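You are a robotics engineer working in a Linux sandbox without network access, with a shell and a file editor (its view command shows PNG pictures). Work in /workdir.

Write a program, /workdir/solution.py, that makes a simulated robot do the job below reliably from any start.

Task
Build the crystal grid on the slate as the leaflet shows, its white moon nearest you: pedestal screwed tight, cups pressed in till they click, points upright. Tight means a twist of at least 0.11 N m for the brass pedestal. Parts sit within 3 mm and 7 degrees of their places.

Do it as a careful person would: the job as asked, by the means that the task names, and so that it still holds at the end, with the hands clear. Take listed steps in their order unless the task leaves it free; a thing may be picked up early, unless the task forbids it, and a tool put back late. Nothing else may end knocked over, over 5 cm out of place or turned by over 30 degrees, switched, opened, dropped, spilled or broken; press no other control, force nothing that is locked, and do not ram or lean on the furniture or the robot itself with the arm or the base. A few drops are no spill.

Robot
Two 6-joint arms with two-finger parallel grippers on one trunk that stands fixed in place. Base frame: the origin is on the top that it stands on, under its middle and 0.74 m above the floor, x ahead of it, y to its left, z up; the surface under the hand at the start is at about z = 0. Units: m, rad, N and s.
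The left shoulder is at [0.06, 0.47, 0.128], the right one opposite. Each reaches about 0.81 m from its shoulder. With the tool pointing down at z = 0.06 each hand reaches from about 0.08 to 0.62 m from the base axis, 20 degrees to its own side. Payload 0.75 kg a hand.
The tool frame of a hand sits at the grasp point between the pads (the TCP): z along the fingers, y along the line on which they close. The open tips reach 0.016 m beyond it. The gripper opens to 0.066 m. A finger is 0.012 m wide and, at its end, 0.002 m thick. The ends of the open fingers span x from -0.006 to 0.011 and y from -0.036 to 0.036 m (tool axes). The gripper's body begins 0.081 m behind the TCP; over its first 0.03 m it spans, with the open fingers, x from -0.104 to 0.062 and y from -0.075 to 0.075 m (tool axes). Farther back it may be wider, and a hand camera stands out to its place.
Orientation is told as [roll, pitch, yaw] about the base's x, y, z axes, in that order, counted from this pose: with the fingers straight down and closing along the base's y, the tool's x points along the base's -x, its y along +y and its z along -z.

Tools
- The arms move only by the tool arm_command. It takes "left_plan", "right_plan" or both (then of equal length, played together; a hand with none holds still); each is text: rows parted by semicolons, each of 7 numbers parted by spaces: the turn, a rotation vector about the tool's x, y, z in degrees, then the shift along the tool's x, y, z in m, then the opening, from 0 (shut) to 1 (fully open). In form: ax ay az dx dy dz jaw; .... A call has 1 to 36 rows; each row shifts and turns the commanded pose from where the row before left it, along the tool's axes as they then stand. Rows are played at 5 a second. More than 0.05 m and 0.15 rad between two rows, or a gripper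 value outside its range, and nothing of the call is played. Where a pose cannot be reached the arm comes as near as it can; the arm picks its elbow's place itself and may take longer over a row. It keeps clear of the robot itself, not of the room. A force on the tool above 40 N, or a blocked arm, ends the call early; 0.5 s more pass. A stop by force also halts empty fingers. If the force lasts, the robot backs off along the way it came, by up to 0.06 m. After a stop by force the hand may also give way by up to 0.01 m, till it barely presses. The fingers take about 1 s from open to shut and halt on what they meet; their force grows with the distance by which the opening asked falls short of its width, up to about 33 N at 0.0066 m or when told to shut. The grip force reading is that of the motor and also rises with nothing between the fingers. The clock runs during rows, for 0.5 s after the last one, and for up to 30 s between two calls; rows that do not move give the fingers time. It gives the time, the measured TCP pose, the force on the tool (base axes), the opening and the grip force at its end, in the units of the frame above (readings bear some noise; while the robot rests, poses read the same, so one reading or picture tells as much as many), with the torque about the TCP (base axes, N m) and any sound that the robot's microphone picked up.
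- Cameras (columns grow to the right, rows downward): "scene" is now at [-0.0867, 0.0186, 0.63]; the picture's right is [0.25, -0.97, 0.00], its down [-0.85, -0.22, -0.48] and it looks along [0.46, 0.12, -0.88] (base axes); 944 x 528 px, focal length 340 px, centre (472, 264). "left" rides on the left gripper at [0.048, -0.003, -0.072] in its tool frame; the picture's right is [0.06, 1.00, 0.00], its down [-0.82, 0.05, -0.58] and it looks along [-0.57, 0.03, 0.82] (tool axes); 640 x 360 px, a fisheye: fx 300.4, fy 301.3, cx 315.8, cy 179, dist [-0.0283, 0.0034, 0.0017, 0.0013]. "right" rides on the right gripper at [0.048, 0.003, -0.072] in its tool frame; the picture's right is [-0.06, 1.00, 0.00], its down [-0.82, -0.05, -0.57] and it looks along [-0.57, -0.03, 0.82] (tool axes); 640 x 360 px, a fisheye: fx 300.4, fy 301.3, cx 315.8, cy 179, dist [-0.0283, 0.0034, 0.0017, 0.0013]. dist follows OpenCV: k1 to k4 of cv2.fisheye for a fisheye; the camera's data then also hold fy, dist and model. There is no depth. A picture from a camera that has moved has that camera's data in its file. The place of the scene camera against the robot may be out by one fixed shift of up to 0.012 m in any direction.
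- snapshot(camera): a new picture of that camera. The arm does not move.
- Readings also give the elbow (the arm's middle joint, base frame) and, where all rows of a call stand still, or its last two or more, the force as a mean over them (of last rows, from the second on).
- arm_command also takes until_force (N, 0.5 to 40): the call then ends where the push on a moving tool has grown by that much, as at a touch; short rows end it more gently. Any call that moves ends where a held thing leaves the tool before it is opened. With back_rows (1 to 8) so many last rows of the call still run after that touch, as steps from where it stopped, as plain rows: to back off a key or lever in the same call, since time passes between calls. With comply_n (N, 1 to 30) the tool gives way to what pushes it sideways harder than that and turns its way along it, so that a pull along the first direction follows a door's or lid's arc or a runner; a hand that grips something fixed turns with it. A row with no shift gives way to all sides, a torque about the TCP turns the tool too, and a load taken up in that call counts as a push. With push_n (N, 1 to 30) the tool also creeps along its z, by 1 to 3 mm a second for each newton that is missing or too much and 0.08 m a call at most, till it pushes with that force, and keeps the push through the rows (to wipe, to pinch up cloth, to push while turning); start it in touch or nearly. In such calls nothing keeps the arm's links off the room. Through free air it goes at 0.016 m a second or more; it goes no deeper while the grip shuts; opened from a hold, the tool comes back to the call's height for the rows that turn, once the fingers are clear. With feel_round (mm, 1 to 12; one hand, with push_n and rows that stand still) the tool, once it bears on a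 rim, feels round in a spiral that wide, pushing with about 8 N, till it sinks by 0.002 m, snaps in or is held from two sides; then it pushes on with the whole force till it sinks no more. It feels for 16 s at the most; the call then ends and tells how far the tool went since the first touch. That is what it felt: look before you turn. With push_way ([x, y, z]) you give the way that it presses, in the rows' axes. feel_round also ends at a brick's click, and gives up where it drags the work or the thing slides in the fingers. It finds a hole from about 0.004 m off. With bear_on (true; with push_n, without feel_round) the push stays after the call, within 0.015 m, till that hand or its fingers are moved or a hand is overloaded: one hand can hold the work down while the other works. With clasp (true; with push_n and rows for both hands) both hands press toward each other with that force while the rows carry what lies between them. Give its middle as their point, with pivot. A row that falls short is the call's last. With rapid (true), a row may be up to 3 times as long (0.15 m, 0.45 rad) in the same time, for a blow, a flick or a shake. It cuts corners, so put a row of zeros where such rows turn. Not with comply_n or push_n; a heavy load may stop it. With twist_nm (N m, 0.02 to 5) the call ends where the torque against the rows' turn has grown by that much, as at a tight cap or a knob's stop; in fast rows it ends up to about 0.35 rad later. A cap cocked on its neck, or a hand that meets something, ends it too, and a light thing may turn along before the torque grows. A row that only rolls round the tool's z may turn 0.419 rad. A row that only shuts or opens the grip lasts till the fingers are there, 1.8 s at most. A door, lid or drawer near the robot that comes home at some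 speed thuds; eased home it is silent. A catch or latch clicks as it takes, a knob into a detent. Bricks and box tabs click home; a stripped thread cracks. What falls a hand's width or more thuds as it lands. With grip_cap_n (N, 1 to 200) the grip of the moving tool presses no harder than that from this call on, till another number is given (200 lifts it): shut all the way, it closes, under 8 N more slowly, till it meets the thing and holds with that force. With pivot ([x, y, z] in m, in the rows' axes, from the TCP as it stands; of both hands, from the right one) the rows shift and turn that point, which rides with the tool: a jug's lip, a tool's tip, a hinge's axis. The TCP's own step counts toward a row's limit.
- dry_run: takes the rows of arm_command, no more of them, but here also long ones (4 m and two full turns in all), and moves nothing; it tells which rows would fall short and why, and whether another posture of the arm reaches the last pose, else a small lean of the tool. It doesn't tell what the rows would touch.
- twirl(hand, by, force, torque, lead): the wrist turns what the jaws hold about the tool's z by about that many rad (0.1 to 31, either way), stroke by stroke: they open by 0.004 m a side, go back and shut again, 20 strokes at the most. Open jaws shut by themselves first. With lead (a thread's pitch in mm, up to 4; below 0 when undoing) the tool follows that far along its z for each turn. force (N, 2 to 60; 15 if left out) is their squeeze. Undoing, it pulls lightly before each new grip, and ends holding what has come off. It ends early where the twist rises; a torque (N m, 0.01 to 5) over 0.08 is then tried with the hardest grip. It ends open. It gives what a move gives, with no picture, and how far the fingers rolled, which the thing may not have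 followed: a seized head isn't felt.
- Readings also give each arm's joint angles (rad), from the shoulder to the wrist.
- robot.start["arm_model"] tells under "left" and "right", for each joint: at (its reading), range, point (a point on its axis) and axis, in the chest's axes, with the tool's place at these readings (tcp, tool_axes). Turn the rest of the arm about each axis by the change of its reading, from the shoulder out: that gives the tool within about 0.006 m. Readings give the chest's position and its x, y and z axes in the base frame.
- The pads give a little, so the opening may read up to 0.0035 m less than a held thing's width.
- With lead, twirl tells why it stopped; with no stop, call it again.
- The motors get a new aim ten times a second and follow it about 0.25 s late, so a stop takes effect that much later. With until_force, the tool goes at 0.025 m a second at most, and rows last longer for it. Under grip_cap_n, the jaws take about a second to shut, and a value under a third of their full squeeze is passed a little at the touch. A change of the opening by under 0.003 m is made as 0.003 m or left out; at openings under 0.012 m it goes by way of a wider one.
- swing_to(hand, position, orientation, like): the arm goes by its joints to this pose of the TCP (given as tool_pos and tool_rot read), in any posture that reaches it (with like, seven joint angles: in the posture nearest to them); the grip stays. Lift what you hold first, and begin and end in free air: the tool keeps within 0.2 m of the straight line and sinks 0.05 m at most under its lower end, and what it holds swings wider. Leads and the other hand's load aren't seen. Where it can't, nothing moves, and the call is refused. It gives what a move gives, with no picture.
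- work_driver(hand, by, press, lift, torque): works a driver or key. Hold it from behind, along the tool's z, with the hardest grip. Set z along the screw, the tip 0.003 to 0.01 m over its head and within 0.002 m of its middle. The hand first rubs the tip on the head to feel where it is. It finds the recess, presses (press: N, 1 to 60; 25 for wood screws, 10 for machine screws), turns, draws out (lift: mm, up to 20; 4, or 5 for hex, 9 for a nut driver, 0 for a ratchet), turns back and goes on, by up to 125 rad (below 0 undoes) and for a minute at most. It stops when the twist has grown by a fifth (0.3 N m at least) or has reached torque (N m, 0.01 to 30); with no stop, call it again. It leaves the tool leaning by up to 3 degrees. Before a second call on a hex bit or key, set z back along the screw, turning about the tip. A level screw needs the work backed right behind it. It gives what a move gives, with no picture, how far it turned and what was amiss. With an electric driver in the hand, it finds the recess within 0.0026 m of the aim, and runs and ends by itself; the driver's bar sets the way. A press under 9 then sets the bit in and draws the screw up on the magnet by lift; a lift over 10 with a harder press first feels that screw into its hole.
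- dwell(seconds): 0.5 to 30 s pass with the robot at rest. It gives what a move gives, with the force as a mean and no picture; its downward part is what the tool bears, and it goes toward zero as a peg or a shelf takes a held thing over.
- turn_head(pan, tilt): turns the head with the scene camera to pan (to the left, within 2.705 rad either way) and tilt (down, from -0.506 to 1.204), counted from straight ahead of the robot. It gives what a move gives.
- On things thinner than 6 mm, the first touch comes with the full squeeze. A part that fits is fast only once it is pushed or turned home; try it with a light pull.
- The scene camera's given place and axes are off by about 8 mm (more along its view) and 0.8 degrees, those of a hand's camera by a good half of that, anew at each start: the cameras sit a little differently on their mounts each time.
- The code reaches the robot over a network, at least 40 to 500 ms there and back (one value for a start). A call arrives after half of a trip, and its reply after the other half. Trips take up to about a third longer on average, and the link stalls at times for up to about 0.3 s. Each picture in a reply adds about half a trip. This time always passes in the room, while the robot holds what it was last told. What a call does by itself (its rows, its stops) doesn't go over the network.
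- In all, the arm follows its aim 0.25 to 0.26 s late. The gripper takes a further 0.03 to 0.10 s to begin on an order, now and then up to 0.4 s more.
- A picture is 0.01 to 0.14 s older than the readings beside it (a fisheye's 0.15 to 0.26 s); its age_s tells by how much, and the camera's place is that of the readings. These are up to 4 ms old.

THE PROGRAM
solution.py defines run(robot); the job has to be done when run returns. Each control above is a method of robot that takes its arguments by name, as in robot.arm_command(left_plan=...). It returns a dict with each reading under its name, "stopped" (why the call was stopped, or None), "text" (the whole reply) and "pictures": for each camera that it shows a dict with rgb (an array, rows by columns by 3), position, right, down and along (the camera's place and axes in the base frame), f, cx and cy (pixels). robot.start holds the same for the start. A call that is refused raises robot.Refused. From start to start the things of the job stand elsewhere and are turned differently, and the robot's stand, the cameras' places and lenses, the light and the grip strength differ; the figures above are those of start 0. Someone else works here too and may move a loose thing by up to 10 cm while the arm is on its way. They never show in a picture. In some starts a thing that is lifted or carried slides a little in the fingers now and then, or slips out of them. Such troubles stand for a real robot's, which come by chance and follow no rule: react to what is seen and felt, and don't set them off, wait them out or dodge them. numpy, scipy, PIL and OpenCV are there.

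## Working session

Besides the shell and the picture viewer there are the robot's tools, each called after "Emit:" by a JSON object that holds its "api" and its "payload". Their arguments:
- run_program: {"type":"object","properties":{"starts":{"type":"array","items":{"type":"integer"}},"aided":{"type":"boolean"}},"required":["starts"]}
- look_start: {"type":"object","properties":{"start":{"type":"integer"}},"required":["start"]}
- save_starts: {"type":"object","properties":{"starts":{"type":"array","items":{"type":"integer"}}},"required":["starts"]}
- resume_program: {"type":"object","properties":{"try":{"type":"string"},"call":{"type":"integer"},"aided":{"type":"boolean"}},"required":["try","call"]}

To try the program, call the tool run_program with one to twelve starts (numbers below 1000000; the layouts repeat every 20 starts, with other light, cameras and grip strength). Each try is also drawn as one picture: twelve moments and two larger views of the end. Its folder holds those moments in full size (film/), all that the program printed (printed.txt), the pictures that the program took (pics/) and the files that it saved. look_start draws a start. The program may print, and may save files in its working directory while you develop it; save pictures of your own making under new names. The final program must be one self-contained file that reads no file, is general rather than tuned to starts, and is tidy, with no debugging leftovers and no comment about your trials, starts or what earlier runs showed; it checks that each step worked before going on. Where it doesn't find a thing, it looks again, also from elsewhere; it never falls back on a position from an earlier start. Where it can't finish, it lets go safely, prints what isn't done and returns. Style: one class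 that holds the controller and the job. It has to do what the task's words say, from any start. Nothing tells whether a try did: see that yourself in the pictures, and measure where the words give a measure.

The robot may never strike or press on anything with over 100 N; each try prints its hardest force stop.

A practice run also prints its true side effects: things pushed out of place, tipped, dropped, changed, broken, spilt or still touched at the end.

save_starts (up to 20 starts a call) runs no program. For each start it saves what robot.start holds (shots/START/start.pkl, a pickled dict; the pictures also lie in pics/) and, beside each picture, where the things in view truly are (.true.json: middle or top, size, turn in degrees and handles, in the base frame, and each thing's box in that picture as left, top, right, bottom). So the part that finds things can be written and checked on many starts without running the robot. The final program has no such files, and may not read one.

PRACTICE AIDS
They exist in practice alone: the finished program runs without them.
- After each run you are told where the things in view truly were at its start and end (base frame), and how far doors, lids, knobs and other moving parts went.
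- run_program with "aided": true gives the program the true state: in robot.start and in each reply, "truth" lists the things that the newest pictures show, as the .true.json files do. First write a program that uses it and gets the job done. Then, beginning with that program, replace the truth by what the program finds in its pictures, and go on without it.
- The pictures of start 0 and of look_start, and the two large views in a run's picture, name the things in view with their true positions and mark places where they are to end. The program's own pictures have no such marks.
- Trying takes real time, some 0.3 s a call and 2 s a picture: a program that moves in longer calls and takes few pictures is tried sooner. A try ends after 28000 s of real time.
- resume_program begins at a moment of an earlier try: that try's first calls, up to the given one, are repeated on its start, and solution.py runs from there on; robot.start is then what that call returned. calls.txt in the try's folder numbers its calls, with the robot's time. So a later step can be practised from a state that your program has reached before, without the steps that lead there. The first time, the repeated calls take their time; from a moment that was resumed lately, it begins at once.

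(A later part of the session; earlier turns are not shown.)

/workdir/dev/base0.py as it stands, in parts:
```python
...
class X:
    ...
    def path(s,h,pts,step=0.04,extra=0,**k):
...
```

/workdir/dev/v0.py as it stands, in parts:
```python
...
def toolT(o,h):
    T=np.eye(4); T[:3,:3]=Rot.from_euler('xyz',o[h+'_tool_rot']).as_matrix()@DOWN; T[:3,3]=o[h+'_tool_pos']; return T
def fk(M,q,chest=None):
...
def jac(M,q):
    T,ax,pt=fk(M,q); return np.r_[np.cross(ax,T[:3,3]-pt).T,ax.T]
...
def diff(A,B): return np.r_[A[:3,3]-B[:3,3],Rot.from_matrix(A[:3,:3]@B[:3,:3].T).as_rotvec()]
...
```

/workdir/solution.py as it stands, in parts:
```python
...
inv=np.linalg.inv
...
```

```bash
cd /workdir && cat > dev/a4.py <<'E'
import sys; sys.path.insert(0,'dev')
from v0 import *
f=lambda v:' '.join('%5.1f'%a for a in v)
L=pickle.load(open(f'runs/004_start3/log.pkl','rb')); AM=L[0][2]['arm_model']; R={'left':[],'right':[]}
def ik(M,C,q):
    for _ in range(4): q=q+np.insert(np.linalg.solve(jac(M,q),diff(C,fk(M,q)[0])),2,0)
    return np.delete(q,2)
for i,(n,k,o,cmd) in enumerate(L):
    if n!='arm_command': continue
    h='left' if 'left_plan' in k else 'right'
    C=np.eye(4); C[:3,3],C[:3,:3]=cmd[h]; q=np.array(o[h+'_joint angles'])
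    R[h].append((ik(AM[h],C,q)*1e3,ik(AM[h],toolT(o,h),q)*1e3))
for i in range(1,len(R['left'])-1):
    a,b=R['left'][i-1:i+1]; c,d=R['right'][i-1:i+1]
    print('%4d'%round(b[0][0]-a[0][0]),'e',f(b[1]-b[0]),'|',f((d[1]-d[0])[:3]))
E
python3 dev/a4.py
```

```text
   2 e  -1.9   8.6  14.8  -4.9  -2.0  -7.2 |  -5.4   6.9   8.4
   2 e  -3.6  12.1  11.1  -1.5   3.2  -2.4 |  -3.1   9.1   5.7
   2 e  -2.8  12.9  11.3  -2.2  -6.8  -3.9 |  -2.0  11.4   3.5
   2 e  -3.7  15.4   8.6   0.1  -5.1  -4.0 |  -3.5  13.2   2.0
   2 e  -3.8  16.8  10.7  -1.8  -7.5  -4.2 |  -3.2  15.1  -0.2
   2 e  -3.6  20.3   6.6  -3.5  -6.7  -6.1 |  -4.3  17.1   0.3
   2 e  -4.8  21.1   9.5  -0.2  -2.2  -7.8 |  -4.7  18.0   3.3
   2 e  -4.4  23.3   7.4  -2.1  -4.4  -8.4 |  -7.5  18.4   2.7
   2 e  -4.9  26.8   4.4  -3.1  -3.4  -9.3 |  -3.6  18.4   1.5
   2 e  -5.1  26.4   6.1  -4.3  -7.8  -2.7 |  -6.4  20.5  -0.4
   2 e  -6.3  28.8   4.3  -0.5  -4.6  -2.5 |  -3.2  18.5   0.8
   2 e  -6.4  28.8  11.2  -1.2  -7.7  -6.2 |  -5.2  16.2   1.5
   2 e  -5.4  31.8   7.6  -3.7  -7.3  -5.1 |  -6.7  14.5   2.8
   2 e  -5.3  32.4   7.3  -4.1  -0.8  -5.6 |  -6.2  16.9   1.8
   2 e  -3.8  33.0   5.4  -5.7  -2.4  -6.1 |  -3.5  18.9   2.0
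   2 e  -2.7  31.4   6.7  -7.5  -4.3  -5.1 |  -1.5  17.7   1.6
   2 e  -4.9  30.8   9.4   1.3  -7.5  -5.2 |  -3.6  18.7   0.1
   2 e  -4.3  30.9   6.8  -0.4  -7.1  -2.6 |  -5.2  15.2   1.2
  -2 e  -2.2  28.2  10.1   1.6  -5.7  -0.6 |  -3.3  12.9   3.5
  -2 e  -0.1  25.3  13.2   3.6  -4.0   1.5 |  -1.3  10.9   5.5
  -2 e   1.2  22.9  14.5   2.6  -1.6   3.7 |   0.7   8.9   7.5
  -2 e   3.1  21.1  15.4   4.6   1.2   5.6 |   0.7   5.9  10.2
  -2 e   5.3  18.7  17.9   2.1  -0.1   7.0 |   3.4   4.7  12.0
  -2 e   7.1  16.6  19.5   4.4   1.3   8.8 |   3.9   4.6  13.4
  -2 e   7.1  14.3  22.2   1.7  -2.6  12.1 |   4.8   4.5  16.0
  -2 e   3.8  12.7  20.3   5.2   0.5   6.6 |   2.6   7.4  15.0
  -2 e   5.3  10.8  22.1   2.8  -4.8   3.3 |   5.1   4.9  17.5
  -2 e   5.1   8.6  22.0   4.6  -3.5   2.3 |   3.6   3.9  17.7
  -2 e   4.8   7.8  21.7   1.7  -2.1   4.3 |   2.2   6.1  15.4
  -2 e   5.5   7.7  19.4   1.6  -1.4   6.6 |   3.8   5.0  15.3
  -2 e   4.9   6.5  19.2   3.5   2.0   6.1 |   5.0   4.2  16.2
  -2 e   5.7   6.5  18.4   2.5  -2.4   6.8 |   4.7   6.0  16.6
  -2 e   5.7   7.5  19.4   3.9  -0.5   9.9 |   1.1   7.1  14.2
  -2 e   5.9  10.0  12.7   5.8   5.8  10.1 |   3.9   5.3  14.7
  -2 e   7.9   8.2  14.9   2.3   0.5   6.7 |   1.5   3.9  15.6
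  -2 e   6.2   8.7  15.0   4.2   1.9   5.0 |   1.8   5.9  15.8
  30 e   0.0  36.2  -1.0  -2.0  -0.4  -5.2 |  -0.8  15.8   2.9
   0 e   1.0  35.5  -0.4  -1.2   4.2  -3.5 |  -0.4  14.1   3.8
   0 e   1.0  35.4  -0.6  -1.2   4.4  -3.5 |  -0.1  13.9   3.9
   1 e   0.1  35.8  -1.0  -2.2   3.4  -4.4 |  -1.5  13.8   2.8
   1 e  -0.9  35.9   0.2  -3.2   1.1  -5.4 |  -2.3  14.5   2.4
   1 e  -1.7  33.8   1.8  -3.5  -1.3  -6.3 |  -2.4  15.2   4.0
   1 e  -2.3  35.3   1.7  -2.8  -1.4  -2.6 |  -4.3  15.1   4.0
   1 e  -4.0  32.5   5.6  -1.8  -2.9  -3.8 |  -5.1  14.2   3.1
   1 e  -5.3  31.7   7.4  -1.8  -4.6  -4.4 |  -4.8  15.5   3.3
 -30 e   2.7   9.2  16.2   5.0   3.6   4.5 |  13.7   0.5  19.1
   0 e   2.0  11.1  13.0   5.0   4.9   3.9 |  13.2   1.5  17.3
   0 e   1.2   9.3  16.0   5.6   1.8   2.9 |  13.1   1.1  17.3
  -1 e   2.8   9.1  15.7   4.7   2.8   5.0 |  11.8   1.4  16.6
  -1 e   4.3  10.5  12.8   6.2   3.3   4.4 |  10.5   3.6  15.9
  -1 e   4.6  11.4  10.4   2.6  -3.0   5.0 |   8.7   5.6  15.1
  -1 e   5.3   9.9  12.5   3.9  -3.6   4.6 |   7.0   7.7  11.9
  -1 e   5.3   9.7  11.8   4.0   1.1   7.9 |   4.7   9.4   9.9
  -1 e   3.8  10.2  14.2   6.3   1.8   7.1 |   4.3   8.1  10.4
  40 e  -2.8  29.5   7.1  -1.6  -4.4  -2.0 |  -7.8  19.0  -0.6
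   0 e  -2.7  29.0   7.7  -2.4   1.7  -1.8 |  -7.1  18.4  -0.2
 -40 e   6.5   7.5  16.1   1.3   4.3   6.0 |  -0.2  -0.6  18.5
   0 e   5.6  11.4  12.1   1.9   2.5   5.0 |  -0.6  -0.1  17.7
  36 e  -2.1  29.5   6.1  -1.8  -5.1  -7.0 |  -3.5  15.2   1.5
   0 e  -2.0  29.1   6.8  -1.8  -5.4  -6.9 |  -3.0  14.3   3.5
 -36 e   3.5  13.7   7.9   4.4   9.4   0.2 |   3.4   3.9  13.9
   0 e   3.9  14.3   6.9   2.5   9.2   1.1 |   4.7   4.9  12.5
 120 e   0.4  31.4   5.3  -5.7 -10.5  -2.4 |  -8.7  14.5   5.3
   0 e   0.4  30.3   6.4  -3.7  -5.1  -2.0 |  -8.8  14.2   6.6
-120 e   2.2   7.5  24.1   5.2  -2.5   5.6 |   0.7  -2.7  29.5
   0 e   2.3   8.0  22.7   3.6  -3.3   4.2 |   0.5  -1.4  27.4
   0 e   2.3  25.0  14.2   0.1  -2.2   0.1 |   0.1  11.5   9.2
   2 e  -0.6  23.3   8.0   1.7  -0.4  -3.8 |   2.1  11.5   7.6
   2 e  -0.3  22.8   5.3   3.6   2.2  -4.5 |  -1.2  10.6   9.6
   2 e  -0.7  19.9   8.5   0.9  -0.6  -0.8 |  -5.9   9.7   9.0
  -2 e  -1.2  17.5   8.7   1.2  -1.1   1.2 |  -0.9  10.0   7.2
  -2 e   1.3  22.2   7.8   0.0   0.2   5.6 |   1.1   8.5   8.0
  -2 e  -0.7  23.0  10.2  -1.7  -0.0   3.7 |  -3.3  12.3   6.9
```

```bash
cd /workdir && cat > dev/a4b.py <<'E'
import sys; sys.path.insert(0,'dev')
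from v0 import *
f=lambda v:' '.join('%5.1f'%a for a in v)
L=pickle.load(open(f'runs/004_start3/log.pkl','rb')); AM=L[0][2]['arm_model']; q0=None
for i,(n,k,o,cmd) in enumerate(L):
    if n!='arm_command' or 'left_plan' not in k or not (10<i<60): continue
    h='left'
    C=np.eye(4); C[:3,3],C[:3,:3]=cmd[h]; q=np.delete(o[h+'_joint angles'],2)
    if q0 is None: q0=q; p0=toolT(o,h); c0=C; t=o['clock']
    print(i,'%.1f'%(o['clock']-t),np.round((q-q0)*1e3).astype(int),f(diff(toolT(o,h),p0)*1e3),'| err',f(diff(toolT(o,h),C)[:3]*1e3)); t=o['clock']
E
python3 dev/a4b.py
```

```text
11 0.0 [0 0 0 0 0 0]   0.0   0.0   0.0   0.0   0.0   0.0 | err   1.7   3.0 -13.5
12 0.8 [4 0 2 0 0 3]  -1.0   0.1  -0.4   3.0   2.0  -0.1 | err   2.3   2.7 -14.3
13 1.0 [ 5  0  2  0  0 12]  -2.1   0.2  -0.3   2.0   2.0   6.9 | err   2.7   2.4 -14.7
14 0.7 [ 5  0  4  7  6 12]  -3.9   0.8  -0.5   6.0   9.0   9.8 | err   2.5   2.6 -15.3
15 0.8 [ 7 -2 10  7  6 12]  -5.7   2.5  -2.0  11.0  12.0   6.6 | err   2.3   3.9 -17.2
16 0.8 [11 -2 12  7  6 14]  -7.0   2.2  -2.0  13.0  12.0   6.6 | err   2.5   3.2 -17.6
17 0.8 [12 -2 12  8 14 16]  -8.9   3.8  -1.7  20.9  16.1   6.3 | err   2.2   4.4 -17.7
18 0.7 [16 -5 12  8 14 17] -10.6   3.3  -1.0  19.9  16.0   4.3 | err   2.0   3.4 -17.5
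19 0.8 [19 -9 16 10 14 21] -12.3   3.6  -0.2  19.9  16.0   4.3 | err   1.9   3.3 -17.1
20 0.8 [19 -9 19 21 16 23] -14.5   3.9  -0.2  17.9  26.1   9.3 | err   1.2   3.1 -17.5
21 0.8 [ 21 -12  21  21  16  28] -15.8   3.7   0.9  17.8  26.1  11.3 | err   1.5   2.5 -16.8
22 0.7 [ 21 -14  21  21  16  28] -15.9   3.9   0.9  17.8  26.1  11.3 | err  -0.2   3.1 -16.4
23 0.8 [ 21 -14  21  21  16  28] -16.0   4.1   1.0  17.8  26.1  11.3 | err  -1.8   3.8 -15.9
24 0.8 [ 21 -14  21  17  16  28] -15.1   4.2   1.4  17.8  23.1  11.3 | err  -2.5   4.3 -15.1
25 0.8 [ 21 -14  21  17  14  28] -15.0   4.1   1.6  17.8  23.1  11.3 | err  -3.9   4.7 -14.4
26 0.7 [ 21 -14  21  14  13  28] -14.1   3.8   1.6  15.9  18.1   9.4 | err  -4.6   4.8 -14.0
27 0.8 [ 21 -14  21  14  11  28] -14.0   3.6   1.7  14.9  18.1   9.5 | err  -6.0   5.0 -13.5
28 0.8 [ 19 -14  19   8   7  28] -11.9   3.2   1.6  10.9  12.1  11.6 | err  -5.5   5.0 -13.2
29 0.8 [ 14 -14  17   8   7  23]  -9.5   3.0   2.5   7.9  13.0   9.7 | err  -4.7   5.2 -11.9
30 0.7 [ 12 -14  16   5   0  16]  -8.0   1.9   2.4   2.0   7.0   3.9 | err  -4.7   4.5 -11.5
31 0.8 [ 11 -14  14   5   0  12]  -6.7   1.5   3.1  -1.0   6.0   3.0 | err  -5.0   4.5 -10.4
32 0.9 [  9 -14  14   0  -1  12]  -4.5   1.5   3.1  -1.0   1.0   4.0 | err  -4.4   4.9 -10.0
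33 0.8 [  7 -12   7   0  -1  10]  -3.1   0.5   3.4  -4.0  -2.0   5.1 | err  -4.5   4.3  -9.3
34 0.7 [  4 -11   7   0  -1   9]  -1.8   0.6   3.6  -4.0  -2.0   5.1 | err  -4.8   4.8  -8.7
35 0.8 [ 4 -9  4 -6 -7  9]  -0.1  -0.9   3.4 -10.0  -7.0   4.2 | err  -4.7   3.7  -8.5
36 0.8 [ 2 -5  2 -6 -7  9]   1.0  -0.7   2.2  -8.0  -7.0   7.2 | err  -5.2   4.3  -9.2
37 0.8 [ 0 -2 -5 -6 -5  9]   2.3  -1.7   2.5  -8.0  -7.0   7.2 | err  -5.4   3.7  -8.5
38 0.7 [  0  -2  -5 -11 -10   2]   3.7  -2.7   2.3 -13.0 -14.0   0.2 | err  -5.6   3.0  -8.3
39 0.8 [ -3   2  -9 -11 -10  -2]   5.6  -2.6   1.6 -13.0 -14.0   0.2 | err  -5.3   3.5  -8.6
40 0.8 [19 -2  5 12 18 19] -12.7   1.4  -0.8  18.0  19.0   2.4 | err  -0.1   1.5 -17.3
41 0.8 [21 -2  7 14 21 19] -13.6   2.2  -0.5  21.9  21.0   3.2 | err  -1.0   2.3 -17.0
42 0.7 [21 -2  7 14 21 19] -13.6   2.2  -0.4  21.9  21.0   3.2 | err  -1.0   2.3 -16.9
43 0.8 [21 -2  7 14 21 19] -13.7   2.3  -0.3  21.9  21.0   3.2 | err  -0.3   2.2 -17.0
44 0.8 [21 -4  9 14 20 19] -13.8   2.6  -0.5  21.9  21.0   3.2 | err   0.4   2.3 -17.4
45 0.8 [21 -5 10 14 20 19] -14.1   2.8   0.3  19.9  21.0   3.3 | err   0.9   2.3 -16.8
46 0.8 [21 -7 14 15 20 24] -14.7   3.1  -0.2  21.9  23.1   8.2 | err   1.0   2.3 -17.5
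47 0.7 [ 21 -11  17  19  20  26] -15.1   4.1   0.3  21.9  25.1   9.2 | err   1.4   3.1 -17.2
48 0.8 [ 21 -12  21  19  18  26] -15.3   4.6   0.4  21.8  26.1  10.1 | err   2.0   3.4 -17.3
49 0.8 [-2 -5  0 -4 -3  5]   2.2  -0.3   2.3  -6.0  -5.0   5.1 | err  -4.0   4.7  -9.1
50 0.8 [-3 -4 -2 -4 -5  3]   2.7  -0.7   2.3  -6.0  -5.0   5.1 | err  -3.5   4.3  -9.1
51 0.7 [-3 -4 -2 -4 -5  3]   2.9  -0.5   2.3  -8.0  -5.0   5.2 | err  -3.3   4.5  -9.1
52 0.8 [-3 -2 -3 -4 -5  3]   3.1  -0.8   2.3  -8.0  -7.0   5.2 | err  -3.9   4.4  -8.9
53 0.8 [-3  0 -9 -4 -3  2]   3.1  -1.9   2.2 -10.0  -7.0   3.2 | err  -4.6   3.5  -8.8
54 0.8 [ -3   0  -9  -9 -14   2]   5.0  -3.7   2.2 -17.0 -14.0   2.3 | err  -3.5   1.9  -8.6
55 0.7 [ -3   0  -9  -9 -14   2]   5.1  -3.7   2.1 -18.0 -14.0   1.3 | err  -4.2   2.0  -8.5
56 0.8 [ -5   0  -9  -9 -12   2]   5.6  -3.2   2.2 -15.0 -14.0   4.3 | err  -4.5   2.7  -8.2
57 0.8 [ -7   3 -10  -9 -10   0]   6.4  -2.5   1.1 -13.0 -12.0   5.3 | err  -4.5   3.6  -9.1
58 1.4 [ 26 -18  23  24  23  31] -19.5   5.0   2.4  22.8  30.1  11.1 | err   0.9   2.9 -16.2
59 0.7 [ 26 -18  23  24  28  31] -19.8   6.3   2.6  28.8  31.2  10.8 | err   0.6   4.2 -16.0
```

```bash
cd /workdir && mkdir -p src && cat > src/10_geom.py <<'E'
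import itertools
from types import SimpleNamespace

import cv2
import numpy as np
from numpy.linalg import inv, norm
from scipy.spatial.transform import Rotation

MM = 0.001
DEG = np.pi / 180
UP = np.array([0.0, 0.0, 1.0])

E
cat > src/30_fun.py <<'E'

# ---------------------------------------------------------------- poses and kinematics

def pose(shift=(0, 0, 0), turn=(0, 0, 0)):
    """A 4x4 pose from a shift and a rotation vector."""
    result = np.eye(4)
    result[:3, :3] = cv2.Rodrigues(np.array(turn, float))[0]
    result[:3, 3] = shift
    return result


def apply(frame, points):
    return np.asarray(points) @ frame[:3, :3].T + frame[:3, 3]


def gap(to, start):
    """The shift and the turn, in the outer axes, that lead from one pose to another."""
    turn = Rotation.from_matrix(to[:3, :3] @ start[:3, :3].T).as_rotvec()
    return np.r_[to[:3, 3] - start[:3, 3], turn]


def nudge(start, step):
    """The pose shifted by step[:3] and turned in place by step[3:]; undoes gap."""
    result = pose(start[:3, 3] + step[:3], step[3:])
    result[:3, :3] = result[:3, :3] @ start[:3, :3]
    return result


def raised(frame, height):
    return pose(UP * height) @ frame


def hand_pose(position, yaw=0.0, lean=(0.0, 0.0)):
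    """The tool pointing down with its camera facing along yaw, leant about x and y."""
    return pose(position, (*lean, 0)) @ pose(turn=UP * yaw) @ FINGERS_DOWN


def yaw_of(frame):
    return np.arctan2(-frame[0, 1], frame[1, 1])


def tilt_of(frame):
    return np.arccos(np.clip(frame[2, 2], -1, 1))


def wrap(angle, period=2 * np.pi):
    return (angle + period / 2) % period - period / 2


def unit(vectors):
    return vectors / (norm(vectors, axis=-1, keepdims=True) + 1e-12)


def slopes(function, size, step=1e-6):
    """A function's value at zero and its Jacobian there."""
    value = function(np.zeros(size))
    return value, np.array([function(e * step) - value for e in np.eye(size)]).T / step


def forward(chain, angles):
    """The tool's pose in the base frame at these joint angles, and its Jacobian."""
    frame, axes, points = np.eye(4), [], []
    for axis, point, angle in zip(chain.axes, chain.points, angles - chain.angles):
        axes.append(frame[:3, :3] @ axis)
        points.append(apply(frame, point))
        link = pose(turn=axis * angle)
        link[:3, 3] = point - link[:3, :3] @ point
        frame = frame @ link
    tool = frame @ chain.tool
    return tool, np.hstack([np.cross(axes, tool[:3, 3] - points), axes]).T


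def inverse(chain, tool, angles):
    """The joint angles near the given ones that put the tool at a pose, or None."""
    for _ in range(40):
        reached, jacobian = forward(chain, angles)
        miss = gap(tool, reached)
        if norm(miss) < 1e-6:
            return angles
        step = np.linalg.solve(jacobian.T @ jacobian + 1e-6 * np.eye(6), jacobian.T @ miss)
        angles = angles + step * min(1.0, 0.4 / np.abs(step).max())
    return None


# ---------------------------------------------------------------- cameras

def lens_factor(view, angle):
    return np.polyval([*view.bend[::-1], 1.0], angle ** 2)


def to_pixels(view, points):
    """Where points of the world show in a view."""
    local = (np.asarray(points) - view.pose[:3, 3]) @ view.pose[:3, :3]
    if view.bend is None:
        return local[..., :2] / local[..., 2:] * view.focal + view.centre
    off_axis = norm(local[..., :2], axis=-1, keepdims=True) + 1e-12
    angle = np.arctan2(off_axis, local[..., 2:])
    return local[..., :2] * angle * lens_factor(view, angle) / off_axis * view.focal + view.centre


def to_rays(view, pixels):
    """Unit rays through pixels, in the camera's axes."""
    flat = (pixels - view.centre) / view.focal
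    radius = norm(flat, axis=-1, keepdims=True) + 1e-12
    angle = np.arctan(radius)
    if view.bend is not None:
        for _ in range(6):
            angle = radius / lens_factor(view, angle)
    return np.concatenate([flat * np.sin(angle) / radius, np.cos(angle)], axis=-1)


def sample(image, pixels):
    """An image's values at a 1-D or 2-D array of pixel positions; 0 outside of it."""
    grid = np.asarray(pixels, np.float32)
    if grid.ndim == 2:
        return sample(image, grid[None])[0]
    return cv2.remap(image, grid[..., 0], grid[..., 1], cv2.INTER_LINEAR)


def on_plane(camera, rays):
    """Where rays of a camera meet the plane z = 0."""
    ways = rays @ camera[:3, :3].T
    return camera[:2, 3] - ways[..., :2] * camera[2, 3] / np.minimum(ways[..., 2:], -1e-3)


# ---------------------------------------------------------------- seeing the slate

def gold_lines(view):
    """Rays to the middles of thin golden lines, and to a pixel across and along them."""
    red, green, blue = cv2.split(view.rgb)
    gold = blur(red + 0.5 * green - 0.7 * blue, 0.7 if view.bend is None else 1.2)
    dx, dy, dxx, dyy, dxy = (cv2.Sobel(gold, cv2.CV_32F, i, j) / (8 if i + j == 1 else 4)
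                             for i, j in ((1, 0), (0, 1), (2, 0), (0, 2), (1, 1)))
    spread = np.hypot((dxx - dyy) / 2, dxy)
    across, along = (dxx + dyy) / 2 - spread, (dxx + dyy) / 2 + spread
    angle = 0.5 * np.arctan2(-2 * dxy, dyy - dxx)
    offset = -(dx * np.cos(angle) + dy * np.sin(angle)) / np.minimum(across, -1e-6)
    crest = ((np.abs(offset) < 0.55) & (np.abs(along) < -0.45 * across)
             & (-across > 0.03 * (blur(green, 3) + 15))
             & (blur(red - blue, 1) > blur(red - blue, 4) + 1))
    crest[:3] = crest[-3:] = crest[:, :3] = crest[:, -3:] = False
    normals = np.c_[np.cos(angle[crest]), np.sin(angle[crest])]
    pixels = np.argwhere(crest)[:, ::-1] + normals * offset[crest][:, None]
    return to_rays(view, np.stack([pixels, pixels + normals, pixels + normals[:, ::-1] * (1, -1)]))


def blur(image, sigma):
    return cv2.GaussianBlur(image, (0, 0), sigma)


def search_slate(camera, lines, reach, turns):
    """Poses of the camera over the slate, best first, found by sliding its pattern around."""
    cell = 2 * MM
    inner, outer = int(SLATE_RADIUS / cell), int((SLATE_RADIUS + reach) / cell)
    cells = np.round(on_plane(camera, lines[0]) / cell).astype(int)
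    cells = cells[(np.abs(cells) <= outer).all(axis=1)] + outer
    seen = np.zeros((2 * outer + 1,) * 2, np.float32)
    seen[cells[:, 1], cells[:, 0]] = 1
    seen, found = blur(seen, 1), []
    for turn in turns:
        drawn = np.zeros((2 * inner + 1,) * 2, np.float32)
        middles = GOLD_CIRCLES[:, :2] @ pose(turn=UP * turn)[:2, :2].T / cell + inner
        for middle, radius in zip(middles, GOLD_CIRCLES[:, 2] / cell):
            cv2.circle(drawn, np.round(middle * 16).astype(int), int(radius * 16), 1, shift=4)
        match = cv2.matchTemplate(seen, blur(drawn, 0.7) - blur(drawn, 3), cv2.TM_CCORR)
        _, score, _, corner = cv2.minMaxLoc(match)
        shift = (np.array(corner) + inner - outer) * cell
        found.append((score, inv(pose((*shift, 0), UP * turn)) @ camera))
    return [camera for _, camera in sorted(found, key=lambda item: -item[0])]


def fit_slate(camera, lines):
    """Refines a camera's pose over the slate; also gives how many line pixels agree."""
    agreeing = 0
    for slack in (8, 5, 3, 2, 1.5, 1, 0.6, 0.4, 0.3):
        near = norm(on_plane(camera, lines[0]), axis=1) < SLATE_RADIUS + 5 * MM
        spot, beside, ahead = on_plane(camera, lines[:, near])
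        tangent = unit(ahead - spot)
        pixel = np.abs(((beside - spot) * tangent[:, ::-1] * (1, -1)).sum(axis=1)) + 1e-9
        spokes = spot[:, None] - GOLD_CIRCLES[:, :2]
        length = np.hypot(spokes[..., 0], spokes[..., 1])
        askew = np.abs(np.einsum("pcx,px->pc", spokes, tangent)) / length
        cost = np.abs(length - GOLD_CIRCLES[:, 2]) + 0.05 * np.maximum(askew - 0.25, 0)
        miss = cost.min(axis=1) / pixel
        keep = miss < 4 * slack
        if keep.sum() < 30:
            return camera, 0
        circles, rays = GOLD_CIRCLES[cost.argmin(axis=1)[keep]], lines[0, near][keep]
        weight = 1 / (1 + (miss[keep] / slack) ** 2) / pixel[keep]
        value, jacobian = slopes(lambda step: weight * (
            norm(on_plane(nudge(camera, step), rays) - circles[:, :2], axis=1) - circles[:, 2]), 6)
        damping = np.diag([3e4] * 3 + [3e3] * 3) * slack ** 2
        camera = nudge(camera, -np.linalg.solve(jacobian.T @ jacobian + damping, jacobian.T @ value))
        agreeing = int((miss < 0.7).sum())
    return camera, agreeing

E
cat > src/20_const.py <<'E'
# The robot.
SIDE = {"left": 1, "right": -1}
FINGERS_DOWN = np.diag([-1.0, 1.0, -1.0, 1.0])
FULL_OPENING = 66 * MM
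REAL_JOINTS = [0, 1, 3, 4, 5, 6]
JOINT_STIFFNESS = np.array([43.0, 265.0, 227.0, 78.0, 37.0, 10.4])
FISHEYE_CENTRE_SHIFT = np.array([1.25, 0.8])
# How far an arm's foot (6), its last five joints and its camera's seat (6) may be off.
ARM_DOUBT = np.array([0.03, 0.03, 0.02, 0.015, 0.015, 0.03, 0.02, 0.02, 0.06, 0.06, 0.06,
                      0.005, 0.005, 0.005, 0.008, 0.008, 0.008])

# The slate: its frame lies in the middle of its top, with x pointing away from the moon.
SLATE_RADIUS = 140 * MM
SLATE_HEIGHT = 25 * MM
SPOKES = np.array([[np.cos(a), np.sin(a), 0.0] for a in np.arange(12) * 30 * DEG])
SOCKETS = 62 * MM * SPOKES[0::2]
HOLES = 108 * MM * SPOKES[1::2]
GOLD_CIRCLES = np.array([(0, 0, radius * MM) for radius in (61.75, 123.8, 133.8)]
                        + [(x, y, radius * MM) for x, y, _ in SOCKETS for radius in (61.75, 14.2)]
                        + [(x, y, 7.7 * MM) for x, y, _ in HOLES])

E
cat > src/50_ctl.py <<'E'

class CrystalGrid:
    """Drives the two arms and builds the grid. Its world frame is the slate's at the start."""

    def __init__(self, robot):
        self.robot = robot
        self.readings = dict(robot.start)
        self.arms = {name: self.describe_arm(name) for name in SIDE}
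        self.slate = np.eye(4)
        self.scene_to_world = np.eye(4)

    # ------------------------------------------------------------ the controller

    def describe_arm(self, name):
        start = self.robot.start
        model = start["arm_model"][name]
        chest = np.array(start["chest position"])
        tool = pose(chest + model["tcp"],
                    Rotation.from_matrix(np.transpose(model["tool_axes"])).as_rotvec())
        chain = SimpleNamespace(axes=unit(np.array(model["axis"])[REAL_JOINTS]),
                                points=np.array(model["point"])[REAL_JOINTS] + chest,
                                angles=np.array(model["at"])[REAL_JOINTS],
                                limits=np.array(model["range"])[REAL_JOINTS], tool=tool)
        mount = inv(self.read_tool(name)) @ given_pose(start["pictures"][name])
        return SimpleNamespace(
            name=name, side=SIDE[name], chain=chain, given_mount=mount,
            foot=np.eye(4), offsets=np.zeros(6), mount=mount,
            angles=chain.angles, aim=None, heading=np.zeros(6), bias=np.zeros(6),
            opening=FULL_OPENING, parked=False)

    def read_tool(self, name):
        turn = Rotation.from_euler("xyz", self.readings[name + "_tool_rot"]).as_rotvec()
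        return pose(self.readings[name + "_tool_pos"], turn) @ FINGERS_DOWN

    def call(self, control, **arguments):
        reply = getattr(self.robot, control)(**arguments)
        self.readings.update(reply)
        for name, arm in self.arms.items():
            coarse = np.array(self.readings[name + "_joint angles"])[REAL_JOINTS]
            fine = inverse(arm.chain, self.read_tool(name), coarse)
            arm.angles = coarse if fine is None or np.abs(fine - coarse).max() > 0.05 else fine
        return reply

    def tool(self, arm):
        """Where the tool truly is in the world."""
        return arm.foot @ forward(arm.chain, arm.angles + arm.offsets)[0]

    def width(self, arm):
        return self.readings[arm.name + "_width"]

    def solve(self, arm, tool, near=None):
        """The joint readings at which the tool truly is at this pose; None if out of reach."""
        near = arm.angles if near is None else near
        angles = inverse(arm.chain, inv(arm.foot) @ tool, near + arm.offsets)
        if angles is None:
            return None
        angles = angles - arm.offsets
        low, high = arm.chain.limits.T
        return angles if ((angles > low + 0.08) & (angles < high - 0.08)).all() else None

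    def trail(self, arm, angles, heading):
        """How far the joints rest from their aim, by weight and by friction."""
        reach = norm(forward(arm.chain, angles)[0][:2, 3] - arm.chain.points[0, :2])
        sag = np.array([0, 39 * reach, 10, 0, 0, 0])
        friction = np.array([4, 21 * reach, 6.5, 2.5, 2, 5])
        return (sag - friction * heading) / 1000 + arm.bias

    def play(self, arm, aims, **options):
        """Plays one row for each set of joint aims."""
        reply = None
        for first in range(0, len(aims), 36):
            rows = []
            for aim in aims[first:first + 36]:
                step = inv(forward(arm.chain, arm.aim)[0]) @ forward(arm.chain, aim)[0]
                step = gap(step, np.eye(4))
                rows.append([*step[3:] / DEG, *step[:3], arm.opening / FULL_OPENING])
                arm.aim = aim
            plan = "; ".join(" ".join(f"{value:.6f}" for value in row) for row in rows)
            reply = self.call("arm_command", **{arm.name + "_plan": plan}, **options)
        return reply

    def move(self, arm, *goals, speed=0.2, rest=0, free=True):
        """Takes the tool along straight lines through true poses."""
        start, angles, aims = self.tool(arm), arm.angles, []
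        for goal in goals:
            way = gap(goal, start)
            count = int(max(norm(way[:3]) / min(speed / 5, 0.036), norm(way[3:]) / 0.11)) + 1
            for index in range(1, count + 1):
                ahead = self.solve(arm, nudge(start, way * index / count), angles)
                if ahead is None:
                    raise RuntimeError(f"the {arm.name} arm does not reach there")
                moving = np.abs(ahead - angles) > 0.0005
                arm.heading = np.where(moving, np.sign(ahead - angles), arm.heading)
                aims.append(ahead - self.trail(arm, ahead, arm.heading))
                angles = ahead
            start = goal
        arm.parked = False
        reply = self.play(arm, aims + aims[-1:] * rest)
        if free:
            arm.bias = np.clip(arm.bias + 0.4 * (arm.angles - angles), -0.02, 0.02)
        return reply

    def settle(self, arm, goal, within=0.6 * MM, tries=6):
        """Inches the tool onto a pose that it has nearly reached."""
        for _ in range(tries):
            miss = gap(goal, self.tool(arm))
            if norm(miss[:2]) < within and abs(miss[2]) < within + MM and norm(miss[3:]) < DEG:
                return
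            if norm(miss[3:]) > 0.8 * DEG or norm(miss[:3]) > 6 * MM:
                self.move(arm, goal, speed=0.05)
                continue
            jacobian = arm.foot[:3, :3] @ forward(arm.chain, arm.angles + arm.offsets)[1][:3, :3]
            step = np.r_[np.linalg.solve(jacobian, miss[:3]), 0, 0, 0]
            moving = np.abs(step) > 0.0006
            arm.heading = np.where(moving, np.sign(step), arm.heading)
            wanted = arm.angles + step
            self.play(arm, [np.where(moving, wanted - self.trail(arm, wanted, arm.heading), arm.aim)])
            arm.bias = np.clip(arm.bias + 0.6 * moving * (arm.angles - wanted), -0.02, 0.02)

    def grip(self, arm, opening, **options):
        arm.opening = opening
        return self.play(arm, [arm.aim], **options)

    def swing(self, arm, tool):
        """Goes to a pose as the robot reads it, which makes the arm's aim known."""
        turn = Rotation.from_matrix((tool @ FINGERS_DOWN)[:3, :3]).as_euler("xyz")
        self.call("swing_to", hand=arm.name, position=tool[:3, 3].tolist(),
                  orientation=turn.tolist(), like=self.readings[arm.name + "_joint angles"])
        arm.aim = inverse(arm.chain, tool, arm.angles)

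    def look(self, arm=None):
        """A new view from a hand's camera, or from the head's."""
        name = arm.name if arm else "scene"
        picture = self.call("snapshot", camera=name)["pictures"][name]
        return make_view(picture, self.tool(arm) @ arm.mount if arm
                         else self.scene_to_world @ given_pose(picture))

    def calibrate(self, arm):
        """Learns the arm's and its camera's errors from views of the slate."""
        sightings, foot, errors = [], arm.foot, np.zeros(len(ARM_DOUBT))

        def adopt(values):
            arm.foot = nudge(np.eye(4), values[:6]) @ foot
            arm.offsets = np.r_[0, values[6:11]]
            arm.mount = nudge(arm.given_mount, values[11:])

        def misses(step):
            adopt(errors + step)
            return np.concatenate([(errors + step) / ARM_DOUBT] + [
                gap(camera @ inv(arm.mount), arm.foot @ forward(arm.chain, angles + arm.offsets)[0])
                * trust / np.repeat([0.15 * MM, 0.05 * DEG], 3) for angles, camera, trust in sightings])

        for x, y, z, yaw, roll, pitch in CALIBRATION_POSES:
            self.move(arm, hand_pose((x, y * arm.side, z), yaw * arm.side, (roll * arm.side, pitch)), rest=2)
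            view = self.look(arm)
            slate, agreeing = find_slate(view, self.slate, 0.06, np.arange(-2, 3) * 3 * DEG)
            if agreeing > 400:
                sightings.append((arm.angles, inv(slate) @ view.pose, min(1.0, agreeing / 1500)))
                for _ in range(3):
                    value, jacobian = slopes(misses, len(errors))
                    errors -= np.linalg.lstsq(jacobian, value, rcond=None)[0]
                adopt(errors)
            print(arm.name, agreeing, np.round(gap(slate, np.eye(4)) * [1e3, 1e3, 1e3, 57, 57, 57], 1), round((value ** 2).sum())) #DBG
        print(np.round(errors * 1e3, 1), np.round(np.sqrt(np.diag(inv(jacobian.T @ jacobian))) * 1e3, 1)) #DBG

    def park(self, arm):
        if not arm.parked:
            self.move(arm, arm.foot @ hand_pose(PARKING * (1, arm.side, 1)))
            arm.parked = True

    def get_ready(self):
        for arm in self.arms.values():
            self.swing(arm, hand_pose(PARKING * (1, arm.side, 1)))
        self.call("turn_head", pan=0.0, tilt=1.1)
        slate, agreeing = find_slate(self.look(), pose((0.25, 0, SLATE_HEIGHT)), 0.25, np.arange(-10, 10) * 3 * DEG)
        print(agreeing, slate) #DBG
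        self.scene_to_world = inv(slate)
        for arm in self.arms.values():
            arm.foot = inv(pose((*slate[:2, 3], SLATE_HEIGHT), UP * yaw_of(slate)))
            self.calibrate(arm)
            self.park(arm)

E
cat >> src/20_const.py <<'E'
PARKING = np.array([0.34, 0.36, 0.22])
# Tool poses (x, y, z, yaw, lean about x and y) from which the left hand studies the slate.
CALIBRATION_POSES = [(0.05, 0.22, 0.14, -1.7, -0.1, 0.0), (-0.06, 0.2, 0.13, -1.0, 0.15, -0.1),
                     (0.0, 0.08, 0.09, -1.5, 0.25, 0.2), (-0.06, 0.03, 0.07, -0.7, -0.25, -0.2),
                     (-0.04, -0.03, 0.08, 0.5, -0.15, 0.1), (0.03, 0.0, 0.08, 0.0, 0.0, 0.3),
                     (-0.04, 0.04, 0.07, 0.1, 0.25, -0.15), (0.04, 0.05, 0.09, -1.9, -0.25, 0.1)]

E
cat >> src/30_fun.py <<'E'

def find_slate(view, expected, reach, turns):
    """The slate's pose in the world as a view shows it, and how many line pixels agree."""
    lines = gold_lines(view)
    guesses = [inv(expected) @ view.pose]
    if reach:
        guesses = search_slate(guesses[0], lines, reach, turns)[:2]
    camera, agreeing = max((fit_slate(guess, lines) for guess in guesses), key=lambda fit: fit[1])
    if reach:
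        camera, agreeing = fit_slate(camera, lines)
    return view.pose @ inv(camera), agreeing


def given_pose(picture):
    axes = np.transpose([picture["right"], picture["down"], picture["along"]])
    return pose(picture["position"], Rotation.from_matrix(axes).as_rotvec())


def make_view(picture, camera):
    """A picture together with its lens and the camera's true pose."""
    bend = picture.get("dist")
    centre = np.array([picture["cx"], picture["cy"]])
    return SimpleNamespace(rgb=picture["rgb"].astype(np.float32), pose=camera, bend=bend,
                           focal=np.array([picture["f"], picture.get("fy", picture["f"])]),
                           centre=centre - 0.5 if bend is None else centre + FISHEYE_CENTRE_SHIFT)

E
cat > dev/hook.py <<'E'

import pickle, time, traceback
np.set_printoptions(precision=1, suppress=True, linewidth=200)
U = np.array([1e3] * 3 + [180 / np.pi] * 3)
class Dev(CrystalGrid):
    def __init__(self, robot):
        self.log = []; self.views = []
        super().__init__(robot)
    def call(self, control, **k):
        o = super().call(control, **k)
        self.log.append(dict(control=control, k=k, o={a: b for a, b in o.items() if a != 'pictures'}, state=pickle.dumps(self.state())))
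        ex = [l for l in o['text'].split('\n') if not l.startswith(('left_', 'right_', 'chest', 'clock', 'head pan', 'taken', 'left joints', 'right joints'))]
        if ex or o.get('stopped'): print('  [%d]' % len(self.log), control, o.get('stopped'), ex)
        return o
    def state(self): return {a: b for a, b in vars(self).items() if a not in ('robot', 'log', 'views', 'readings', 'start_view')}
    def restore(self, run, call):
        L = pickle.load(open(f'/workdir/runs/{run}/log.pkl', 'rb'))['log']
        vars(self).update(pickle.loads(L[call - 1]['state']))
    def look(self, arm=None):
        v = super().look(arm)
        self.views.append(dict(call=len(self.log), name=arm.name if arm else 'scene', tool=self.tool(arm) if arm else None, width=self.width(arm) if arm else None,
            png=cv2.imencode('.png', v.rgb.astype(np.uint8))[1], **{a: b for a, b in vars(v).items() if np.size(b) < 1000}))
        return v
    def truth(self, name): return [t for t in self.readings.get('truth', []) if name in t['name']]
    def save(self): pickle.dump(dict(log=self.log, views=self.views), open('log.pkl', 'wb'))
def run(robot):
    job = Dev(robot)
    try: experiment(job)
    except Exception: traceback.print_exc(file=__import__('sys').stdout)
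    finally:
        job.save()
        print(' ' * 2100)
E
cat > dev/build.sh <<'E'
#!/bin/bash
# usage: build.sh [experiment file]
cd /workdir
cat src/*.py > dev/sol.py
if [ -n "$1" ]; then cat dev/sol.py dev/hook.py $1 > solution.py; else grep -v '#DBG' dev/sol.py > solution.py; fi
python3 -c "import solution"
E
chmod +x dev/build.sh
cat > dev/e1.py <<'E'
def experiment(j):
    j.get_ready(); j.look(); print('ready at', len(j.log))
    L, R = j.arms['left'], j.arms['right']
    W = lambda x, y, z: np.array([x - 0.218, y, z - 0.025])
    for p, top in ((W(0.323, 0.23, 0.064), 0), (W(0.238, 0.195, 0.037), 0), (W(0.248, 0.34, 0.067), 0), (W(0.183, 0.34, 0.067), 0)):
        j.move(L, hand_pose((*p[:2], 0.12)))
        for yaw, up, lean in ((0, 0.03, 0), (-0.7, 0.03, 0), (-1.5, 0.035, 0), (0, 0.07, 0.4)):
            g = hand_pose(p + UP * up, yaw, (0, lean)) @ pose((0.015, 0, 0))
            j.move(L, g); n = len(j.log); e0 = gap(g, j.tool(L)) * U; j.settle(L, g); print(e0, len(j.log) - n, gap(g, j.tool(L)) * U); j.look(L)
        j.move(L, hand_pose((*p[:2], 0.12)))
    for p in (HOLES[1], SOCKETS[1], np.zeros(3)):
        j.move(L, hand_pose((*p[:2], 0.12)))
        for yaw, lean in ((0, 0), (-0.8, 0), (0, -0.5), (0, 0.4)):
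            g = hand_pose(p + UP * 0.028, yaw, (0, lean)) @ pose((0.012, 0, 0))
            j.move(L, g); n = len(j.log); e0 = gap(g, j.tool(L)) * U; j.settle(L, g); print(e0, len(j.log) - n, gap(g, j.tool(L)) * U); j.look(L)
E
dev/build.sh dev/e1.py
```

```text
(no output)
```

Emit:
{"api": "run_program", "payload": {"starts": [1], "aided": true}}

```text
start 1: the program ran to its end; ended at 206 s after 180 calls; force stops 0; side effects: none; picture: runs/005_start1/film.png
truly, at the start (base frame, m): amethyst ball middle [0.323, -0.23, 0.036], turned 90.0 degrees; red stone ball middle [0.176, -0.265, 0.03], turned 90.0 degrees; milky quartz point middle [0.118, 0.34, 0.039], turned 98.0 degrees; orange stone ball middle [0.176, 0.265, 0.03], turned 90.0 degrees; pink calcite point middle [0.183, 0.34, 0.039], turned 115.0 degrees; yellow stone ball middle [0.108, -0.265, 0.03], turned 90.0 degrees; milky quartz point middle [0.248, 0.34, 0.039], turned 132.0 degrees; green stone ball middle [0.108, 0.265, 0.03], turned 90.0 degrees; pink calcite point middle [0.118, -0.34, 0.039], turned 149.0 degrees; teal stone ball middle [0.244, -0.265, 0.03], turned 90.0 degrees; milky quartz point middle [0.183, -0.34, 0.039], turned 166.0 degrees; blue stone ball middle [0.244, 0.265, 0.03], turned 90.0 degrees; pink calcite point middle [0.248, -0.34, 0.039], turned -177.0 degrees; brass pedestal middle [0.323, 0.23, 0.037], turned 90.0 degrees; brass cup middle [0.118, 0.195, 0.025], turned 90.0 degrees; brass cup middle [0.178, 0.195, 0.025], turned 90.0 degrees
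truly, at the end (base frame, m): amethyst ball middle [0.323, -0.23, 0.036], turned 90.0 degrees; red stone ball middle [0.176, -0.265, 0.03], turned 90.0 degrees; milky quartz point middle [0.118, 0.34, 0.039], turned 98.0 degrees; orange stone ball middle [0.176, 0.265, 0.03], turned 90.0 degrees; pink calcite point middle [0.183, 0.34, 0.039], turned 115.0 degrees; yellow stone ball middle [0.108, -0.265, 0.03], turned 90.0 degrees; milky quartz point middle [0.248, 0.34, 0.039], turned 132.0 degrees; green stone ball middle [0.108, 0.265, 0.03], turned 90.0 degrees; pink calcite point middle [0.118, -0.34, 0.039], turned 149.0 degrees; teal stone ball middle [0.244, -0.265, 0.03], turned 90.0 degrees; milky quartz point middle [0.183, -0.34, 0.039], turned 166.0 degrees; blue stone ball middle [0.244, 0.265, 0.03], turned 90.0 degrees; pink calcite point middle [0.248, -0.34, 0.039], turned -177.0 degrees; brass pedestal middle [0.323, 0.23, 0.037], turned 90.0 degrees; brass cup middle [0.118, 0.195, 0.025], turned 90.0 degrees; brass cup middle [0.178, 0.195, 0.025], turned 90.0 degrees
3]
[ 1.  -0.4 -1.1  0.4 -0.2  0.5] 3 [-0.2 -0.3  0.3 -0.1 -0.  -0. ]
[-2.6 -0.4 -0.5  0.3  0.4 -0.3] 1 [-0.3  0.1 -0.5  0.2  0.1  0.3]
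[-0.8  1.9 -1.2 -0.1  0.1 -0. ] 2 [-0.3  0.2  1.3 -0.   0.2 -0. ]
[-0.9  0.4  0.4  0.   0.2  0.3] 2 [-0.4 -0.4  0.3  0.   0.2  0.4]
[ 1.7 -0.8 -1.3  0.3 -0.3  0.1] 3 [-0.  -0.2  0.6  0.3 -0.1 -0.3]
[-1.7 -0.6  1.2  0.2  0.3  0. ] 1 [-0.  -0.2  0.7  0.1  0.2  0.3]
```

```bash
cd /workdir && cut -c1-250 runs/005_start1/printed.txt
```

```text
1541 [[ 1.  -0.  -0.   0.2]
 [ 0.   1.   0.   0. ]
 [ 0.  -0.   1.   0. ]
 [ 0.   0.   0.   1. ]]
left 1805 [11.   1.6  4.4 -0.  -0.1  1.2] 0
left 1677 [-6.3  0.9  0.5 -0.1  0.5  0. ] 2
left 4079 [ 0.2 -0.8  1.3 -0.  -0.2 -0.1] 9
left 3319 [-0.9  1.2  0.2 -0.   0.1  0.1] 19
left 4040 [-1.3 -0.3  0.4 -0.2  0.   0.2] 44
left 4017 [-0.6  0.1 -0.1 -0.   0.1 -0. ] 53
left 3073 [ 0.3 -0.5  0.2 -0.1 -0.1 -0. ] 65
left 3138 [-0.3  0.5 -0.4  0.1  0.  -0.1] 76
[  1.1   0.    1.5  -2.   -4.7   7.7   3.2   4.8  -1.9   4.5 -28.9  -4.8  -2.7   3.7   1.2  -8.2   0.9] [0.2 0.3 1.2 2.  1.  0.7 2.2 1.4 0.6 1.5 7.9 0.1 0.4 0.2 0.4 0.5 7.9]
right 1786 [  4.9 -14.8 -10.   -2.4   1.   -1.5] 1
right 1779 [ 0.3  1.6  2.   0.2 -0.2 -0.2] 2
right 3807 [-1.6 -0.1  0.4 -0.1  0.1  0.1] 11
right 3293 [ 1.   0.8  0.5  0.  -0.   0.2] 18
right 3903 [ 1.5 -0.  -0.2 -0.4 -0.1 -0.1] 37
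right 3966 [ 0.1  0.3  0.1 -0.1 -0.1  0.1] 45
right 3112 [ 0.2 -0.2  0.2  0.  -0.1  0. ] 49
right 3171 [ 0.1  0.1 -0.2 -0.1 -0.   0.1] 54
[ -5.7  -2.    2.2   3.3  -5.1  -0.2   6.7   0.8  23.7 -42.6 -36.5  -2.7  -2.5  -0.8   1.8   0.4  -0.3] [0.2 0.3 1.2 2.  1.  0.7 2.2 1.4 0.6 1.4 7.9 0.1 0.4 0.2 0.4 0.5 7.9]
ready at 39
[-1.5  2.  -3.9  0.2  0.2 -0.1] 6 [-1.5 -0.6 -0.3  0.1  0.1 -0.4]
[-0.1  0.1  0.3  0.  -0.1 -0. ] 0 [-0.1  0.1  0.3  0.  -0.1 -0. ]
[ 0.9 -1.5  1.1 -0.  -0.3  0.2] 2 [-0.2 -0.5 -0.9  0.  -0.2  0.3]
[ 0.3 -0.6  1.  -0.2  0.1  0.4] 2 [ 0.1  0.2  0.1  0.1 -0.  -0.1]
[ 0.3  1.5 -2.7  0.2  0.1 -0. ] 4 [-0.3 -0.3  0.5  0.  -0.1 -0.6]
[ 0.3  2.  -0.8  0.4  0.2 -0.4] 4 [ 0.3 -0.  -0.9  0.2 -0.1 -0.1]
[ 0.5 -1.5  1.5 -0.4 -0.2  0.2] 3 [ 0.3  0.2 -0.3 -0.1  0.1  0.7]
[-1.3 -0.1 -0.6  0.1  0.1  0.2] 2 [-0.2 -0.2  0.2  0.  -0.1 -0.4]
[ 0.9  0.5 -0.9  0.2  0.4 -0.1] 5 [ 0.4 -0.3  0.1  0.1  0.1 -0.7]
[-0.7  0.2 -0.4  0.1  0.1 -0.2] 1 [-0.5  0.  -0.4  0.1 -0.1  0.1]
[ 1.4 -1.  -0.1 -0.2  0.1 -0.1] 2 [-0.1  0.3 -0.4 -0.2  0.1  0.2]
[-1.3  0.8  0.1  0.1  0.   0.4] 4 [-0.4  0.3  0.2  0.2  0.   0.1]
[ 0.7 -0.4 -2.1  0.2  0.2 -0. ] 6 [-0.5  0.3  0.2  0.2 -0.1 -0.9]
[-0.7 -0.4  0.5 -0.2  0.3 -0.1] 1 [ 0.4 -0.4  0.4 -0.1  0.1  0.4]
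[ 0.4 -0.5  2.  -0.1 -0.   0. ] 3 [ 0.1 -0.   0.   0.   0.1  0.6]
[ 0.3  1.  -0.   0.2  0.   0.3] 3 [-0.4 -0.  -0.5  0.3 -0.  -0.6]
[-1.8  0.6 -0.7 -0.  -0.   0.1] 4 [ 0.   0.6 -1.4  0.7  0.1 -0.1]
[-0.3  1.1  0.8  0.3  0.2  0.3] 1 [-0.  -0.   0.9  0.2  0.2  0.3]
[ 0.9  0.7 -1.5  0.4 -0.3 -0. ] 1 [ 0.3  0.   0.2  0.2 -0.2 -0.3]
[-2.5 -1.1 -0.3  0.2  0.5  0. ] 1 [ 0.1 -0.2 -0.5  0.2  0.2  0.4]
[-1.7  0.8 -4.7  0.2  0.1 -0.2] 6 [ 0.9 -0.3  1.9 -0.5  0.1 -0. ]
[ 0.9  0.5  0.9  0.1  0.2 -0.1] 1 [ 0.4 -0.4  0.3  0.1  0.1  0.3]
[ 1.  -0.4 -1.1  0.4 -0.2  0.5] 3 [-0.2 -0.3  0.3 -0.1 -0.  -0. ]
[-2.6 -0.4 -0.5  0.3  0.4 -0.3] 1 [-0.3  0.1 -0.5  0.2  0.1  0.3]
[-0.8  1.9 -1.2 -0.1  0.1 -0. ] 2 [-0.3  0.2  1.3 -0.   0.2 -0. ]
[-0.9  0.4  0.4  0.   0.2  0.3] 2 [-0.4 -0.4  0.3  0.   0.2  0.4]
[ 1.7 -0.8 -1.3  0.3 -0.3  0.1] 3 [-0.  -0.2  0.6  0.3 -0.1 -0.3]
[-1.7 -0.6  1.2  0.2  0.3  0. ] 1 [-0.  -0.2  0.7  0.1  0.2  0.3]
                                                                                                                                                                                                                                                          
```

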